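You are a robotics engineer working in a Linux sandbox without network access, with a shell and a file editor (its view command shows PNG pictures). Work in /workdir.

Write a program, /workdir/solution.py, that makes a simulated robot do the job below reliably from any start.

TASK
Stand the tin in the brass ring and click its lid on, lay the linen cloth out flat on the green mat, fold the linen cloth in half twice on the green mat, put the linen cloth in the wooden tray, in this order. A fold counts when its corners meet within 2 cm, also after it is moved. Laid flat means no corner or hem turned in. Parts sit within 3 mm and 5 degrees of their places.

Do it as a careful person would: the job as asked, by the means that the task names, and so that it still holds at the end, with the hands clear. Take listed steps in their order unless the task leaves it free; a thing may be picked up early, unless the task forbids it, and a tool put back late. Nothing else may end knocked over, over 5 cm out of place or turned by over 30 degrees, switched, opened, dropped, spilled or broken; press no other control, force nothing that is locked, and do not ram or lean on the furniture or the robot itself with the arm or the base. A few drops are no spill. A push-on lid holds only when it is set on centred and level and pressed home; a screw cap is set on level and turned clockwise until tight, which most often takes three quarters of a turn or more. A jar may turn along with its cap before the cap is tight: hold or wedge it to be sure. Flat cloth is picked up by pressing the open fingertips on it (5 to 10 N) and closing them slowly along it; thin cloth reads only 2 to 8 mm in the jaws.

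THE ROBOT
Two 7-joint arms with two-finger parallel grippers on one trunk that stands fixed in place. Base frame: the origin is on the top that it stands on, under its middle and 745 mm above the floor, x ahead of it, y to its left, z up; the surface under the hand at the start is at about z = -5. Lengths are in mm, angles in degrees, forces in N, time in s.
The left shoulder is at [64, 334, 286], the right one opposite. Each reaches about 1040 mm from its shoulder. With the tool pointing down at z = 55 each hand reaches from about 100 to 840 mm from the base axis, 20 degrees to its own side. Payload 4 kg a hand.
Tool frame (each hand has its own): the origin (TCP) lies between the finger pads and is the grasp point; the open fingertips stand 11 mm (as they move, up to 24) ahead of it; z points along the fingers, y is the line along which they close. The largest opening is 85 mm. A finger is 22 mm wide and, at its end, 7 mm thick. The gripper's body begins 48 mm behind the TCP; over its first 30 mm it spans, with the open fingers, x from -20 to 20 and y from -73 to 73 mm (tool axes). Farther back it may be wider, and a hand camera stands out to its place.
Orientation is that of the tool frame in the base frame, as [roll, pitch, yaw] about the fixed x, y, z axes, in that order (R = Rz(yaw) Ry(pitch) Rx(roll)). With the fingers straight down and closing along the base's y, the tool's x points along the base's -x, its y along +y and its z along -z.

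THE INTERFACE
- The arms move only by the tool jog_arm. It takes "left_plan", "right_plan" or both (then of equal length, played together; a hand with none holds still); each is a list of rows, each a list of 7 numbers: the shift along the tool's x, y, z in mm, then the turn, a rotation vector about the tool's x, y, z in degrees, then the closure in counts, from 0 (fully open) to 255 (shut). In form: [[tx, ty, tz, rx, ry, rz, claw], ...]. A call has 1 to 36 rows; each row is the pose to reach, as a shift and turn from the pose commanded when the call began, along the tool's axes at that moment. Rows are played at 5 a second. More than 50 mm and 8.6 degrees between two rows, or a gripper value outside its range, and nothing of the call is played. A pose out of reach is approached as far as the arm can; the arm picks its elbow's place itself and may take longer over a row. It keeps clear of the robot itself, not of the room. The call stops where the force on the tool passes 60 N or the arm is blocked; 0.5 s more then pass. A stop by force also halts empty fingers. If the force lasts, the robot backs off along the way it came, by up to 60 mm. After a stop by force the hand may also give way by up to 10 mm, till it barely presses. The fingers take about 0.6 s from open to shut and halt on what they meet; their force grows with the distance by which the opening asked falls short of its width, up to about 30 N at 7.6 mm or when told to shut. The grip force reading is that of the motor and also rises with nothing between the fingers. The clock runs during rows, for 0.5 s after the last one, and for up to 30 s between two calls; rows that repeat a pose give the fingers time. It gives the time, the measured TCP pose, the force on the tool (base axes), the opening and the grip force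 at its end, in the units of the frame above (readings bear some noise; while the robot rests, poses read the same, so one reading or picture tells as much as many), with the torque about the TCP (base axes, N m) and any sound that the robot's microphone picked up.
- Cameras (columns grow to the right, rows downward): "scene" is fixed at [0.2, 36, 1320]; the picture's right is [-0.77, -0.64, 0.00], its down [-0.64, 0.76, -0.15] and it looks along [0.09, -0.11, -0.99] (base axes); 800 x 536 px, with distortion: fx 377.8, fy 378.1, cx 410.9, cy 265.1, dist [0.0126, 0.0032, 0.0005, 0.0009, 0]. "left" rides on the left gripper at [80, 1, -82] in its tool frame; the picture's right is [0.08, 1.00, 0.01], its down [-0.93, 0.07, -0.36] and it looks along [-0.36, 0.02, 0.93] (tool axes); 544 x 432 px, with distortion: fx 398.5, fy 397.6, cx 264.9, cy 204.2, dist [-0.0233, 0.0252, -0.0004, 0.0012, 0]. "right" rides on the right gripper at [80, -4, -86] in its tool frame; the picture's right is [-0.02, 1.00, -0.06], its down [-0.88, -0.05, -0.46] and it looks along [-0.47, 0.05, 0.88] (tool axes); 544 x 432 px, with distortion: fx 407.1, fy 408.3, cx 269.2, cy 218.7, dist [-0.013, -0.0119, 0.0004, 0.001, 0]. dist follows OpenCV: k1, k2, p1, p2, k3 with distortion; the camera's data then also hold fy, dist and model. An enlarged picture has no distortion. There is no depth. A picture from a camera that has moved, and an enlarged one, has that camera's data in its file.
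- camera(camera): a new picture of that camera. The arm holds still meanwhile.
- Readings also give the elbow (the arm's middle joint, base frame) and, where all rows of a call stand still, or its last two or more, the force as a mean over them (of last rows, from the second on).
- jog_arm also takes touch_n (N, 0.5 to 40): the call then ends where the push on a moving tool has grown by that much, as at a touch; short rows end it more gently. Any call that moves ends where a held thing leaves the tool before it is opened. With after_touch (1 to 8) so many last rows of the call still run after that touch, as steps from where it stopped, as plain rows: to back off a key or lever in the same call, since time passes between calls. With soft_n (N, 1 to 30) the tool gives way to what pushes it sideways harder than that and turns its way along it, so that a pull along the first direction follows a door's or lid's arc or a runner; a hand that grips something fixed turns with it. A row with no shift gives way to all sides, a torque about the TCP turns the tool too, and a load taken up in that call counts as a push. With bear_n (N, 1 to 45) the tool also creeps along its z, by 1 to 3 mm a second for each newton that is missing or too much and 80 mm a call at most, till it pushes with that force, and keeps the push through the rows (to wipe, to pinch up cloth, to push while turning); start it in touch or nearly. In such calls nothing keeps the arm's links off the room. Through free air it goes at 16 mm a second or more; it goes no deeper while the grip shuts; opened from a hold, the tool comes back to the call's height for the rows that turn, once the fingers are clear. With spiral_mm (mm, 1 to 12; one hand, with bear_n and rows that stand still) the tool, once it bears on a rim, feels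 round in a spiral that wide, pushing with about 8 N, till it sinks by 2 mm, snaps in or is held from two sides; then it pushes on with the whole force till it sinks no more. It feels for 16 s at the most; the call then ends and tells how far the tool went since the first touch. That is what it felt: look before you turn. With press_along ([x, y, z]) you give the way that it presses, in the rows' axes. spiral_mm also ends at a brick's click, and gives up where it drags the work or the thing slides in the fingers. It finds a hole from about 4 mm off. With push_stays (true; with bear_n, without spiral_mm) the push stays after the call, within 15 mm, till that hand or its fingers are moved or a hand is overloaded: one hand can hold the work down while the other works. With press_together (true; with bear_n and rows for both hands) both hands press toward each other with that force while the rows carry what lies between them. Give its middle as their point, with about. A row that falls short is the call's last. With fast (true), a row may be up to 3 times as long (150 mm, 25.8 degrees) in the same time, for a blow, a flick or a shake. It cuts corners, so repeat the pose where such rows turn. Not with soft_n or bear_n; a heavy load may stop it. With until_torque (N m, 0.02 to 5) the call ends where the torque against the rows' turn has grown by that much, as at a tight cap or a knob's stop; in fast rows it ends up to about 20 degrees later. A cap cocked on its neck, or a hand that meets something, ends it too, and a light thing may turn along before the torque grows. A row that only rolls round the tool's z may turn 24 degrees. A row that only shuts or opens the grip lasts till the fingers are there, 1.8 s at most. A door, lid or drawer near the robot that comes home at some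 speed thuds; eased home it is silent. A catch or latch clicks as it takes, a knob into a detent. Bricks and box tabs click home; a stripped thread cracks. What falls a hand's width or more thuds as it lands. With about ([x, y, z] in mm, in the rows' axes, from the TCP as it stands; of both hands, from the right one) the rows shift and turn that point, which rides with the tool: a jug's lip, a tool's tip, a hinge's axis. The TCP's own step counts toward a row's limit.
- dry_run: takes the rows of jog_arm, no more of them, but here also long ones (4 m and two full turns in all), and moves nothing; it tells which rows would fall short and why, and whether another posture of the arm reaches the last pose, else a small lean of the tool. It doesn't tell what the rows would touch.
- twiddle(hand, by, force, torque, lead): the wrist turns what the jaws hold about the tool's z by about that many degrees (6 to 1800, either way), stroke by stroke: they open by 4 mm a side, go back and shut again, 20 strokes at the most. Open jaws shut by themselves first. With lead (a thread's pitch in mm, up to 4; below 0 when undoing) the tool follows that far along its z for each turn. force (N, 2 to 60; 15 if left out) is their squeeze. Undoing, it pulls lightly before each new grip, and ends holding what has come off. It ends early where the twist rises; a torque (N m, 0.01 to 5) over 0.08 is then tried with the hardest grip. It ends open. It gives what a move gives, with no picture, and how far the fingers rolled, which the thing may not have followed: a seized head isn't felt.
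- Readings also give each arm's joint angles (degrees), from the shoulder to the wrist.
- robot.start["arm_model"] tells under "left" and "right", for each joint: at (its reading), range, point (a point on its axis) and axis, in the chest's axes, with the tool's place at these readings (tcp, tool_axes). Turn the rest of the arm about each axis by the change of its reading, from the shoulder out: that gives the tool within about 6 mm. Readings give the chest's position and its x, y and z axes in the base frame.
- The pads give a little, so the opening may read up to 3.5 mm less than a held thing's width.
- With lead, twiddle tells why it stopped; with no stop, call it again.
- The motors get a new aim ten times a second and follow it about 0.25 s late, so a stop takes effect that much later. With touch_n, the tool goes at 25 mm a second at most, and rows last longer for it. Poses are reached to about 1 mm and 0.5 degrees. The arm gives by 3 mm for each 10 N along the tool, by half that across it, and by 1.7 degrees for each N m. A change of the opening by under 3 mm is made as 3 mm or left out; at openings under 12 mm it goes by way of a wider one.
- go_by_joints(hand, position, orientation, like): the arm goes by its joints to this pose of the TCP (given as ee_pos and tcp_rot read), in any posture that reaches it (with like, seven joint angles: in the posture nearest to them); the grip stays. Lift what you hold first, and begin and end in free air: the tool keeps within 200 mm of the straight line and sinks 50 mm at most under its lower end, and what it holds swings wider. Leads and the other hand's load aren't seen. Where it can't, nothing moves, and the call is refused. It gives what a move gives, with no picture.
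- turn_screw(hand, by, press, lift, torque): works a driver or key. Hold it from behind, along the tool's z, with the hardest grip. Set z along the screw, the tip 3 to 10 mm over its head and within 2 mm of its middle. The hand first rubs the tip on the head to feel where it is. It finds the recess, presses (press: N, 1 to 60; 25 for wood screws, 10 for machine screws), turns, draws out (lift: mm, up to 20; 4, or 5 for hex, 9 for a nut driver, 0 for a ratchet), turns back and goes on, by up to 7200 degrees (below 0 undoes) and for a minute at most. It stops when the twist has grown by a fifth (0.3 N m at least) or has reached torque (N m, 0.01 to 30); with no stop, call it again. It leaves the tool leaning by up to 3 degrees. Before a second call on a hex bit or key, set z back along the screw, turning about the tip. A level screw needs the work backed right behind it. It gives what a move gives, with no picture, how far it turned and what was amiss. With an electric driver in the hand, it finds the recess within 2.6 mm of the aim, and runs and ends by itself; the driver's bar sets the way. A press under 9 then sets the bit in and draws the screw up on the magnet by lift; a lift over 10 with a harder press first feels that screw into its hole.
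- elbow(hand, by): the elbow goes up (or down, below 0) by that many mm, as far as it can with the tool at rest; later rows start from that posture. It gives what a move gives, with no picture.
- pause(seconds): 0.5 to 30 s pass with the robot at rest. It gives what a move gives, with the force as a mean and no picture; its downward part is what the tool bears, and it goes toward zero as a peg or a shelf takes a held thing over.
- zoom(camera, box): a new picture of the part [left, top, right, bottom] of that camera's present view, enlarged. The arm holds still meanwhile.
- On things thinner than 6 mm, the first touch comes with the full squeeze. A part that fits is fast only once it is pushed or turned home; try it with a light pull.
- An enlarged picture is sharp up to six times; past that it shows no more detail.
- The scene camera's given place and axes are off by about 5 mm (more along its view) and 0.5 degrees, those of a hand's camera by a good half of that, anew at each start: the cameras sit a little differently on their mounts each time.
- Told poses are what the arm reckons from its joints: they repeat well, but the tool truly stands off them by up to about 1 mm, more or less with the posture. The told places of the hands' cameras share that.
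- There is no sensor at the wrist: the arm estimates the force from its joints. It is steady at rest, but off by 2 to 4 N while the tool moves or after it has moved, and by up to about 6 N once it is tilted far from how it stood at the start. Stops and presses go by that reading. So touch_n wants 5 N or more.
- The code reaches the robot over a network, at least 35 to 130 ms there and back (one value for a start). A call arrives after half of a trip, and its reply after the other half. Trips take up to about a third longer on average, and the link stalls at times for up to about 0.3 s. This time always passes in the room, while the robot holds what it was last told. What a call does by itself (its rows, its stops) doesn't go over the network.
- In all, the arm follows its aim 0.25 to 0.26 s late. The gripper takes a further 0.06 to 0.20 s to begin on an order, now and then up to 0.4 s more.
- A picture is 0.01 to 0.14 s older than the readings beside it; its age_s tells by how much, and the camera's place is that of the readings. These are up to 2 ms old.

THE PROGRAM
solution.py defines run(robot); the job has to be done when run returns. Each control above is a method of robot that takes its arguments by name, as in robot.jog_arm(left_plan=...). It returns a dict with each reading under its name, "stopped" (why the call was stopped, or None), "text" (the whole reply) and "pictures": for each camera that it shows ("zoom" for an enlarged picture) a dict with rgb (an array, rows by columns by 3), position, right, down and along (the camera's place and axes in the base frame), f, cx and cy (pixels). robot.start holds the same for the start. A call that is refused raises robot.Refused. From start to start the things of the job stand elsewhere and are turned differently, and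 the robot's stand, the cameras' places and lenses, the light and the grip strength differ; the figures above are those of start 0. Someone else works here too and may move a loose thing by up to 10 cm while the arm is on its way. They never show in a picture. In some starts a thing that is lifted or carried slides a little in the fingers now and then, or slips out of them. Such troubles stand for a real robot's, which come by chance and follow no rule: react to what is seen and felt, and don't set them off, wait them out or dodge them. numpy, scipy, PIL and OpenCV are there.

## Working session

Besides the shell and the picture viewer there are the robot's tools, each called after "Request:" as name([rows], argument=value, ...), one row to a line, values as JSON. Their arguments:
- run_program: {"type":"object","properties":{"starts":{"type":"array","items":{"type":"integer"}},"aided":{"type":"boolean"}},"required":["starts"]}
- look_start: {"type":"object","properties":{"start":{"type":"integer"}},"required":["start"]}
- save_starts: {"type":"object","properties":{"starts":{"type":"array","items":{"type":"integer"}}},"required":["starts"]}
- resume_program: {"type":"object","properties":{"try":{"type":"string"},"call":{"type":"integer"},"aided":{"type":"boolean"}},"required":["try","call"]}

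Start 0 reads:
clock: 0.0
left_ee_pos: [376.1, -8.7, 272.7]
left_tcp_rot: [-179.9, 0.0, 180.0]
left_ft_force: [0.0, 0.0, 0.0]
left_torque: [0.0, 0.0, 0.0]
left_width: 85.1
left_grip_force: 0.0
left_joint angles: [49.0, 22.6, 3.3, 84.4, -1.4, 73.0, 134.4]
left_elbow: [170.0, 210.9, 673.9]
right_ee_pos: [414.0, -470.9, 320.2]
right_tcp_rot: [-180.0, 0.0, 179.9]
right_ft_force: [0.0, 0.0, 0.0]
right_torque: [0.0, 0.0, 0.0]
right_width: 85.1
right_grip_force: 0.1
right_joint angles: [20.7, 13.1, 53.7, 94.0, -10.7, 78.4, -145.6]
right_elbow: [157.0, -302.1, 694.1]
chest position: [0.0, -0.1, 285.8]
chest axes: [[1.0, -0.0005, 0.0], [0.0005, 1.0, 0.0], [0.0, 0.0, 1.0]]
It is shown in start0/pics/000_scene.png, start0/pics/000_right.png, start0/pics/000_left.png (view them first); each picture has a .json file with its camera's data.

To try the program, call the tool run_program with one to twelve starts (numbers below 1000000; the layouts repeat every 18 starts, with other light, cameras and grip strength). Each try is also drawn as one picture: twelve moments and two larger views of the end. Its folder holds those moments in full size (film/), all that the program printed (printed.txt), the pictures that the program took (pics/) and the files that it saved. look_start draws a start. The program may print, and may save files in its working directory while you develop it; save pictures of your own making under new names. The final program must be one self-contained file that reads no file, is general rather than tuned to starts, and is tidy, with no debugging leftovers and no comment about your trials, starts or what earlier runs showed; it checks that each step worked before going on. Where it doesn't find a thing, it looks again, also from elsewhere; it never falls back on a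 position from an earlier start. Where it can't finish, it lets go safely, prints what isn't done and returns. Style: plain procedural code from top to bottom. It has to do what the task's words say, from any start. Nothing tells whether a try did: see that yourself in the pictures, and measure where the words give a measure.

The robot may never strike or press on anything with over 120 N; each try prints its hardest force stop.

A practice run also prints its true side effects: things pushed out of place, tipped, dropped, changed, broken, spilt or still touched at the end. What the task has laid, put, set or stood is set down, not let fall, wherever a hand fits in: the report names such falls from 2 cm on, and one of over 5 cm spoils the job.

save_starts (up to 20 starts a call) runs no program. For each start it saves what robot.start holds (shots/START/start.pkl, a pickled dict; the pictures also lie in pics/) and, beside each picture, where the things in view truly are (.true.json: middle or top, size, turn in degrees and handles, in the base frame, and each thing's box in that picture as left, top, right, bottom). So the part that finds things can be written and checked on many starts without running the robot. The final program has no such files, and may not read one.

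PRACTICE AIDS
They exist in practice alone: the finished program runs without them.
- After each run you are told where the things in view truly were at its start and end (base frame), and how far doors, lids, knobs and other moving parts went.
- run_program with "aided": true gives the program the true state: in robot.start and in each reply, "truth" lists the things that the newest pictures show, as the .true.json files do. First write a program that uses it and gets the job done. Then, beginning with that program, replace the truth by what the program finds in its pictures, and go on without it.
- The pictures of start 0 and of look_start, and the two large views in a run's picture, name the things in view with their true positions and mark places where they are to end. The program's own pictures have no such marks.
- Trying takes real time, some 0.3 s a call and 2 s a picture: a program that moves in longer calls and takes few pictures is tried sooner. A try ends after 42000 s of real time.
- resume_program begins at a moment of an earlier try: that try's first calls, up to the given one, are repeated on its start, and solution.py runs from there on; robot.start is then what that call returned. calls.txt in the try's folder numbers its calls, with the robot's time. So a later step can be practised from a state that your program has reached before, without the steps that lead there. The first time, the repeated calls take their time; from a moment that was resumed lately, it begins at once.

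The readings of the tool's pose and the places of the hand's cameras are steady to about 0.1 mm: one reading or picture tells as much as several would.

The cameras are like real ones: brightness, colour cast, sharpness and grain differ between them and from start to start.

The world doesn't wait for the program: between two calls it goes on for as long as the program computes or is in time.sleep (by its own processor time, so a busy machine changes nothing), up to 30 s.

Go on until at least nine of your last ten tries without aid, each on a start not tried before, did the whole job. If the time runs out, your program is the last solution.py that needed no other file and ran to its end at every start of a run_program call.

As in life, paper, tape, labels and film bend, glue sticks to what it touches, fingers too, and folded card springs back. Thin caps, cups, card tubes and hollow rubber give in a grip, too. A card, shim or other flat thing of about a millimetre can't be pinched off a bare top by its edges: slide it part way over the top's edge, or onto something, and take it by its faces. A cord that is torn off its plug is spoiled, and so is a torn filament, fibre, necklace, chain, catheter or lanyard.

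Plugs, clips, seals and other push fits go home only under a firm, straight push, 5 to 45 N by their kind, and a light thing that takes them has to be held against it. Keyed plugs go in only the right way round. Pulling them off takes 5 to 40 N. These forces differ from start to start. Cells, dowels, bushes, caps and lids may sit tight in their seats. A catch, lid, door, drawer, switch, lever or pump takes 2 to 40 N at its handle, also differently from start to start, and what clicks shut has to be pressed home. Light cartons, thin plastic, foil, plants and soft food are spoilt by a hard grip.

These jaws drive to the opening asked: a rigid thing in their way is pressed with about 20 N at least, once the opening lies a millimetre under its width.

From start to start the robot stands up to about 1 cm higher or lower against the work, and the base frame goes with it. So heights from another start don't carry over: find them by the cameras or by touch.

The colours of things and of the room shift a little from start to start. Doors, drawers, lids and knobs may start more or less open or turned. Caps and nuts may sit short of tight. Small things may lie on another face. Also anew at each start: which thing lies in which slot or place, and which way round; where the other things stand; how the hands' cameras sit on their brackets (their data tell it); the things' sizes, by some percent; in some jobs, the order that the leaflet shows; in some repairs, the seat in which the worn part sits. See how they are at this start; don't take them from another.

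```bash
cd /workdir; ls -laR . | head -50; for f in start0/pics/*.json; do echo $f; cat $f; echo; done; nproc; free -g; python3 -c "import cv2, numpy, scipy; print(cv2.__version__, numpy.__version__, scipy.__version__)"
```

```text
.:
total 16
drwxr-xr-x  4 agent agent 4096 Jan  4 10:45 .
drwxr-xr-x 22 root  root  4096 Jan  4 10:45 ..
drwxr-xr-x  2 agent agent 4096 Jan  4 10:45 pics
drwxr-xr-x  3 agent agent 4096 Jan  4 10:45 start0

./pics:
total 8
drwxr-xr-x 2 agent agent 4096 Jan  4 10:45 .
drwxr-xr-x 4 agent agent 4096 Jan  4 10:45 ..

./start0:
total 12
drwxr-xr-x 3 agent agent 4096 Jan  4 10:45 .
drwxr-xr-x 4 agent agent 4096 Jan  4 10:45 ..
drwxr-xr-x 2 agent agent 4096 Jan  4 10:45 pics

./start0/pics:
total 1332
drwxr-xr-x 2 agent agent   4096 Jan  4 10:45 .
drwxr-xr-x 3 agent agent   4096 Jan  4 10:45 ..
-rw-r--r-- 1 agent agent    273 Jan  1  1970 000_left.json
-rw-r--r-- 1 agent agent 363245 Jan  1  1970 000_left.png
-rw-r--r-- 1 agent agent    271 Jan  1  1970 000_right.json
-rw-r--r-- 1 agent agent 377705 Jan  1  1970 000_right.png
-rw-r--r-- 1 agent agent    271 Jan  1  1970 000_scene.json
-rw-r--r-- 1 agent agent 594117 Jan  1  1970 000_scene.png
start0/pics/000_left.json
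{"position": [296.5, -6.7, 354.9], "right": [-0.0784, 0.9969, -0.0076], "down": [0.9281, 0.0757, 0.3646], "along": [0.364, 0.0215, -0.9312], "f": 398.5, "cx": 264.9, "cy": 204.2, "fy": 397.6, "dist": [-0.0233, 0.0252, -0.0004, 0.0012, 0], "model": "radial", "age_s": 0.027}
start0/pics/000_right.json
{"position": [335.2, -474.7, 407.0], "right": [0.0231, 0.9978, 0.0623], "down": [0.8839, -0.0495, 0.4649], "along": [0.467, 0.0443, -0.8832], "f": 407.1, "cx": 269.2, "cy": 218.7, "fy": 408.3, "dist": [-0.013, -0.0119, 0.0004, 0.001, 0], "model": "radial", "age_s": 0.03}
start0/pics/000_scene.json
{"position": [0.2, 36.0, 1320.0], "right": [-0.7653, -0.6436, 0.0], "down": [-0.6368, 0.7572, -0.1455], "along": [0.0937, -0.1114, -0.9894], "f": 377.8, "cx": 410.9, "cy": 265.1, "fy": 378.1, "dist": [0.0126, 0.0032, 0.0005, 0.0009, 0], "model": "radial", "age_s": 0.083}
2
               total        used        free      shared  buff/cache   available
Mem:               3           0           3           0           0           3
Swap:              0           0           0
4.12.0 2.3.5 1.16.1
```

View /workdir/start0/pics/000_scene.png

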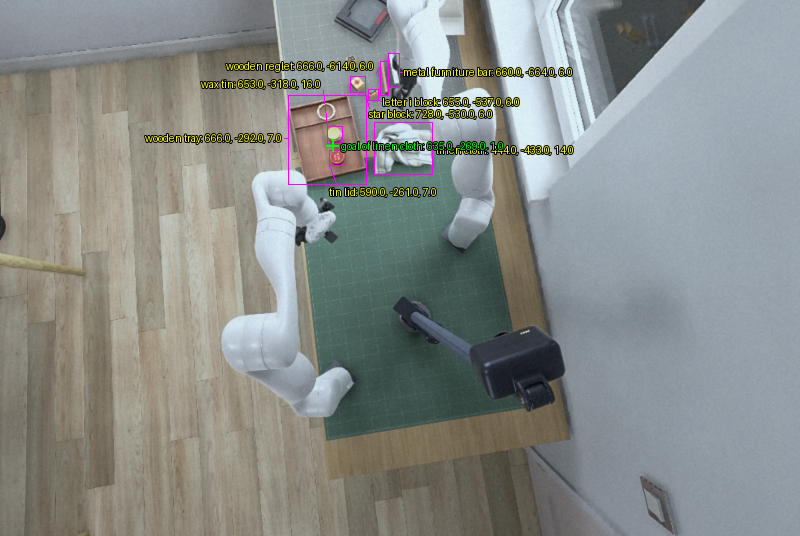

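View /workdir/start0/pics/000_right.png

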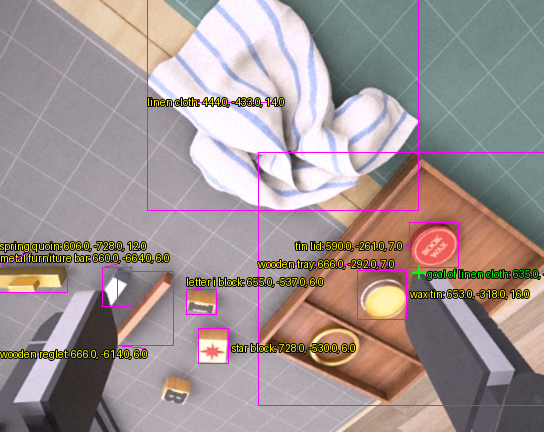

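View /workdir/start0/pics/000_left.png

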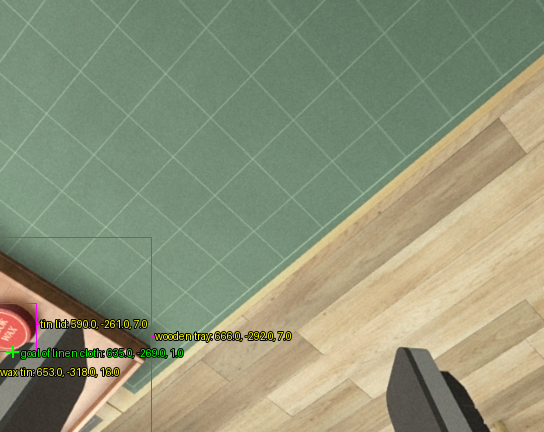

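Request:
save_starts(starts=[0,1,2,3,4,5,6,7,8,9,10,11,12,13,14,15,16,17])

```text
shots/0: start.pkl, pics/000_scene.true.json, pics/000_right.true.json, pics/000_left.true.json
shots/1: start.pkl, pics/000_scene.true.json, pics/000_right.true.json, pics/000_left.true.json
shots/2: start.pkl, pics/000_scene.true.json, pics/000_right.true.json, pics/000_left.true.json
shots/3: start.pkl, pics/000_scene.true.json, pics/000_right.true.json, pics/000_left.true.json
shots/4: start.pkl, pics/000_scene.true.json, pics/000_right.true.json, pics/000_left.true.json
shots/5: start.pkl, pics/000_scene.true.json, pics/000_right.true.json, pics/000_left.true.json
shots/6: start.pkl, pics/000_scene.true.json, pics/000_right.true.json, pics/000_left.true.json
shots/7: start.pkl, pics/000_scene.true.json, pics/000_right.true.json, pics/000_left.true.json
shots/8: start.pkl, pics/000_scene.true.json, pics/000_right.true.json, pics/000_left.true.json
shots/9: start.pkl, pics/000_scene.true.json, pics/000_right.true.json, pics/000_left.true.json
shots/10: start.pkl, pics/000_scene.true.json, pics/000_right.true.json, pics/000_left.true.json
shots/11: start.pkl, pics/000_scene.true.json, pics/000_right.true.json, pics/000_left.true.json
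shots/12: start.pkl, pics/000_scene.true.json, pics/000_right.true.json, pics/000_left.true.json
shots/13: start.pkl, pics/000_scene.true.json, pics/000_right.true.json, pics/000_left.true.json
shots/14: start.pkl, pics/000_scene.true.json, pics/000_right.true.json, pics/000_left.true.json
shots/15: start.pkl, pics/000_scene.true.json, pics/000_right.true.json, pics/000_left.true.json
shots/16: start.pkl, pics/000_scene.true.json, pics/000_right.true.json, pics/000_left.true.json
shots/17: start.pkl, pics/000_scene.true.json, pics/000_right.true.json, pics/000_left.true.json
```

```bash
cd /workdir; ls shots/0 shots/0/pics; cat shots/0/pics/000_scene.true.json; echo; cat shots/0/pics/000_right.true.json; echo; python3 -c "
import pickle
s=pickle.load(open('shots/0/start.pkl','rb'))
for k,v in s.items():
    if k=='pictures':
        for c,p in v.items(): print(c,{a:(b if a!='rgb' else b.shape) for a,b in p.items()})
    else: print(k,':',v)
"
```

```text
shots/0:
pics
start.pkl

shots/0/pics:
000_left.json
000_left.png
000_left.true.json
000_right.json
000_right.png
000_right.true.json
000_scene.json
000_scene.png
000_scene.true.json
{"time_s": 0.0, "things": [{"name": "wooden tray", "centre": [666.0, -292.0, 7.0], "size": [297.0, 227.0, 24.0], "yaw": 144.0, "tilt": 0, "foot_top_z": [-5.0, 19.0], "box": [288, 95, 366, 184]}, {"name": "wax tin", "centre": [653.0, -318.0, 16.0], "size": [53.0, 53.0, 30.0], "yaw": 144.0, "tilt": 0, "foot_top_z": [1.0, 31.0], "box": [327, 126, 342, 143]}, {"name": "tin lid", "centre": [590.0, -261.0, 7.0], "size": [55.0, 55.0, 12.0], "yaw": 144.0, "tilt": 0, "foot_top_z": [1.0, 13.0], "box": [329, 150, 345, 165]}, {"name": "linen cloth", "centre": [444.0, -433.0, 14.0], "corners": [[529.0, -439.0, 21.0], [445.0, -303.0, 8.0], [310.0, -468.0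, -1.0], [397.0, -560.0, 9.0]], "top_z": 70.0, "own_corners": [[457.0, -403.0, -5.0], [445.0, -303.0, 8.0], [365.0, -499.0, -5.0], [478.0, -511.0, -5.0]], "lies_open": 0.28, "box": [374, 122, 432, 174]}, {"name": "green mat", "top": [101.0, -75.0, -5.0], "size": [960.0, 680.0], "yaw": 139.0}, {"name": "wooden tray", "top": [635.0, -269.0, 1.0], "size": [208.0, 214.0], "yaw": 144.0}, {"name": "letter i block", "centre": [655.0, -537.0, 6.0], "size": [14.0, 33.0, 23.0], "yaw": 164.0, "tilt": 0, "foot_top_z": [-5.0, 18.0], "box": [368, 89, 378, 100]}, {"name": "wooden reglet", "centre": [666.0, -614.0, 6.0], "size": [127.0, 9.0, 21.0], "yaw": 139.0, "tilt": 0, "foot_top_z": [-5.0, 16.0], "box": [380, 61, 388, 95]}, {"name": "metal furniture bar", "centre": [660.0, -664.0, 6.0], "size": [126.0, 17.0, 21.0], "yaw": 141.0, "tilt": 0, "foot_top_z": [-5.0, 16.0], "box": [388, 53, 399, 87]}, {"name": "spring quoin", "centre": [606.0, -728.0, 12.0], "size": [72.0, 16.0, 35.0], "yaw": 87.0, "tilt": 0, "foot_top_z": [-5.0, 30.0]}, {"name": "star block", "centre": [728.0, -530.0, 6.0], "size": [39.0, 36.0, 23.0], "yaw": 172.0, "tilt": 0, "foot_top_z": [-5.0, 17.0], "box": [350, 76, 365, 92]}]}
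{"time_s": 0.0, "things": [{"name": "wooden tray", "centre": [666.0, -292.0, 7.0], "size": [297.0, 227.0, 24.0], "yaw": 144.0, "tilt": 0, "foot_top_z": [-5.0, 19.0], "box": [258, 152, 548, 405]}, {"name": "wax tin", "centre": [653.0, -318.0, 16.0], "size": [53.0, 53.0, 30.0], "yaw": 144.0, "tilt": 0, "foot_top_z": [1.0, 31.0], "box": [357, 270, 406, 319]}, {"name": "tin lid", "centre": [590.0, -261.0, 7.0], "size": [55.0, 55.0, 12.0], "yaw": 144.0, "tilt": 0, "foot_top_z": [1.0, 13.0], "box": [409, 222, 458, 267]}, {"name": "linen cloth", "centre": [444.0, -433.0, 14.0], "corners": [[529.0, -439.0, 21.0], [445.0, -303.0, 8.0], [310.0, -468.0, -1.0], [397.0, -560.0, 9.0]], "top_z": 70.0, "own_corners": [[457.0, -403.0, -5.0], [445.0, -303.0, 8.0], [365.0, -499.0, -5.0], [478.0, -511.0, -5.0]], "lies_open": 0.28, "box": [147, -5, 418, 210]}, {"name": "green mat", "top": [101.0, -75.0, -5.0], "size": [960.0, 680.0], "yaw": 139.0}, {"name": "wooden tray", "top": [635.0, -269.0, 1.0], "size": [208.0, 214.0], "yaw": 144.0}, {"name": "letter i block", "centre": [655.0, -537.0, 6.0], "size": [14.0, 33.0, 23.0], "yaw": 164.0, "tilt": 0, "foot_top_z": [-5.0, 18.0], "box": [186, 289, 216, 314]}, {"name": "wooden reglet", "centre": [666.0, -614.0, 6.0], "size": [127.0, 9.0, 21.0], "yaw": 139.0, "tilt": 0, "foot_top_z": [-5.0, 16.0], "box": [117, 271, 173, 345]}, {"name": "metal furniture bar", "centre": [660.0, -664.0, 6.0], "size": [126.0, 17.0, 21.0], "yaw": 141.0, "tilt": 0, "foot_top_z": [-5.0, 16.0], "box": [102, 267, 131, 306]}, {"name": "spring quoin", "centre": [606.0, -728.0, 12.0], "size": [72.0, 16.0, 35.0], "yaw": 87.0, "tilt": 0, "foot_top_z": [-5.0, 30.0], "box": [-8, 265, 67, 292]}, {"name": "star block", "centre": [728.0, -530.0, 6.0], "size": [39.0, 36.0, 23.0], "yaw":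 172.0, "tilt": 0, "foot_top_z": [-5.0, 17.0], "box": [198, 328, 228, 363]}]}
stopped : None
text : clock: 0.0
left_ee_pos: [376.1, -8.7, 272.7]
left_tcp_rot: [-179.9, 0.0, 180.0]
left_ft_force: [0.0, 0.0, 0.0]
left_torque: [0.0, 0.0, 0.0]
left_width: 85.1
left_grip_force: 0.0
left_joint angles: [49.0, 22.6, 3.3, 84.4, -1.4, 73.0, 134.4]
left_elbow: [170.0, 210.9, 673.9]
right_ee_pos: [414.0, -470.9, 320.2]
right_tcp_rot: [-180.0, 0.0, 179.9]
right_ft_force: [0.0, 0.0, 0.0]
right_torque: [0.0, 0.0, 0.0]
right_width: 85.1
right_grip_force: 0.1
right_joint angles: [20.7, 13.1, 53.7, 94.0, -10.7, 78.4, -145.6]
right_elbow: [157.0, -302.1, 694.1]
chest position: [0.0, -0.1, 285.8]
chest axes: [[1.0, -0.0005, 0.0], [0.0005, 1.0, 0.0], [0.0, 0.0, 1.0]]
clock : 0.0
left_ee_pos : [376.1, -8.7, 272.7]
left_tcp_rot : [-179.9, 0.0, 180.0]
left_ft_force : [0.0, 0.0, 0.0]
left_torque : [0.0, 0.0, 0.0]
left_width : 85.1
left_grip_force : 0.0
left_joint angles : [49.0, 22.6, 3.3, 84.4, -1.4, 73.0, 134.4]
left_elbow : [170.0, 210.9, 673.9]
right_ee_pos : [414.0, -470.9, 320.2]
right_tcp_rot : [-180.0, 0.0, 179.9]
right_ft_force : [0.0, 0.0, 0.0]
right_torque : [0.0, 0.0, 0.0]
right_width : 85.1
right_grip_force : 0.1
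right_joint angles : [20.7, 13.1, 53.7, 94.0, -10.7, 78.4, -145.6]
right_elbow : [157.0, -302.1, 694.1]
chest position : [0.0, -0.1, 285.8]
chest axes : [[1.0, -0.0005, 0.0], [0.0005, 1.0, 0.0], [0.0, 0.0, 1.0]]
scene {'position': array([2.00e-01, 3.60e+01, 1.32e+03]), 'right': array([-0.7653, -0.6436,  0.    ]), 'down': array([-0.6368,  0.7572, -0.1455]), 'along': array([ 0.0937, -0.1114, -0.9894]), 'f': 377.8, 'cx': 410.9, 'cy': 265.1, 'fy': 378.1, 'dist': array([0.0126, 0.0032, 0.0005, 0.0009, 0.    ]), 'model': 'radial', 'age_s': 0.083, 'rgb': (536, 800, 3)}
right {'position': array([ 335.2, -474.7,  407. ]), 'right': array([0.0231, 0.9978, 0.0623]), 'down': array([ 0.8839, -0.0495,  0.4649]), 'along': array([ 0.467 ,  0.0443, -0.8832]), 'f': 407.1, 'cx': 269.2, 'cy': 218.7, 'fy': 408.3, 'dist': array([-0.013 , -0.0119,  0.0004,  0.001 ,  0.    ]), 'model': 'radial', 'age_s': 0.03, 'rgb': (432, 544, 3)}
left {'position': array([296.5,  -6.7, 354.9]), 'right': array([-0.0784,  0.9969, -0.0076]), 'down': array([0.9281, 0.0757, 0.3646]), 'along': array([ 0.364 ,  0.0215, -0.9312]), 'f': 398.5, 'cx': 264.9, 'cy': 204.2, 'fy': 397.6, 'dist': array([-0.0233,  0.0252, -0.0004,  0.0012,  0.    ]), 'model': 'radial', 'age_s': 0.027, 'rgb': (432, 544, 3)}
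arm_model : {'left': {'at': [49.02, 22.6, 3.31, 84.38, -1.36, 73.01, 134.45], 'range': [[-175.0, 175.0], [-126.0, 126.0], [-175.0, 175.0], [2.0, 145.0], [-175.0, 175.0], [-117.0, 117.0], [-175.0, 175.0]], 'point': [[60.0, 330.0, -128.3], [64.1, 333.5, 0.0], [121.9, 276.7, 194.3], [170.3, 211.2, 388.3], [305.3, 64.3, 327.4], [376.1, -8.2, 296.6], [376.0, -8.4, 129.1]], 'axis': [[0.0, 0.0, -1.0], [0.755, 0.6558, 0.0], [0.252, -0.2902, 0.9232], [0.7188, 0.6949, 0.0222], [0.6695, -0.6833, -0.2915], [0.7142, 0.7, -0.0006], [0.0002, -0.001, -1.0]], 'slides': [False, False, False, False, False, False, False], 'tcp': [376.0, -8.6, -12.9], 'tool_axes': [[-1.0, 0.0004, -0.0002], [0.0004, 1.0, -0.001], [0.0002, -0.001, -1.0]]}, 'right': {'at': [20.69, 13.11, 53.68, 93.97, -10.74, 78.35, -145.58], 'range': [[-175.0, 175.0], [-126.0, 126.0], [-175.0, 175.0], [2.0, 145.0], [-175.0, 175.0], [-117.0, 117.0], [-175.0, 175.0]], 'point': [[60.0, -330.0, -128.3], [61.9, -335.0, 0.0], [108.8, -324.1, 204.9], [156.8, -302.0, 408.7], [328.5, -412.2, 365.5], [414.1, -470.8, 344.1], [414.2, -470.7, 176.7]], 'axis': [[0.0, 0.0, 1.0], [-0.3532, 0.9355, 0.0], [-0.2123, -0.0802, -0.9739], [0.525, 0.8313, -0.1828], [-0.8075, 0.5543, 0.2015], [0.5659, 0.8245, -0.0003], [-0.0001, 0.0005, 1.0]], 'slides': [False, False, False, False, False, False, False], 'tcp': [414.3, -470.8, 34.6], 'tool_axes': [[-1.0, 0.0007, -0.0001], [0.0007, 1.0, -0.0005], [0.0001, -0.0005, -1.0]]}}
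```

```bash
cd /workdir; mkdir -p dev out; cat > dev/mont.py <<'E'
import cv2, numpy as np, sys
def montage(ims, cols, path, labels=None):
    h=max(i.shape[0] for i in ims); w=max(i.shape[1] for i in ims)
    rows=(len(ims)+cols-1)//cols
    M=np.zeros((rows*h,cols*w,3),np.uint8)
    for k,i in enumerate(ims):
        if i.ndim==2: i=cv2.cvtColor(i,cv2.COLOR_GRAY2BGR)
        r,c=divmod(k,cols)
        M[r*h:r*h+i.shape[0],c*w:c*w+i.shape[1]]=i
        if labels: cv2.putText(M,str(labels[k]),(c*w+4,r*h+18),0,0.6,(0,0,255),2)
    cv2.imwrite(path,M)
E
python3 -c "
import sys; sys.path.insert(0,'dev')
from mont import *
montage([cv2.imread(f'shots/{i}/pics/000_scene.png')[:, 150:650] for i in range(0,9)],3,'out/m1.png',range(9))
montage([cv2.imread(f'shots/{i}/pics/000_scene.png')[:, 150:650] for i in range(9,18)],3,'out/m2.png',range(9,18))
montage([cv2.imread(f'shots/{i}/pics/000_right.png') for i in range(0,9)],3,'out/m3.png',range(9))
montage([cv2.imread(f'shots/{i}/pics/000_right.png') for i in range(9,18)],3,'out/m4.png',range(9,18))
"
```

```text
(no output)
```

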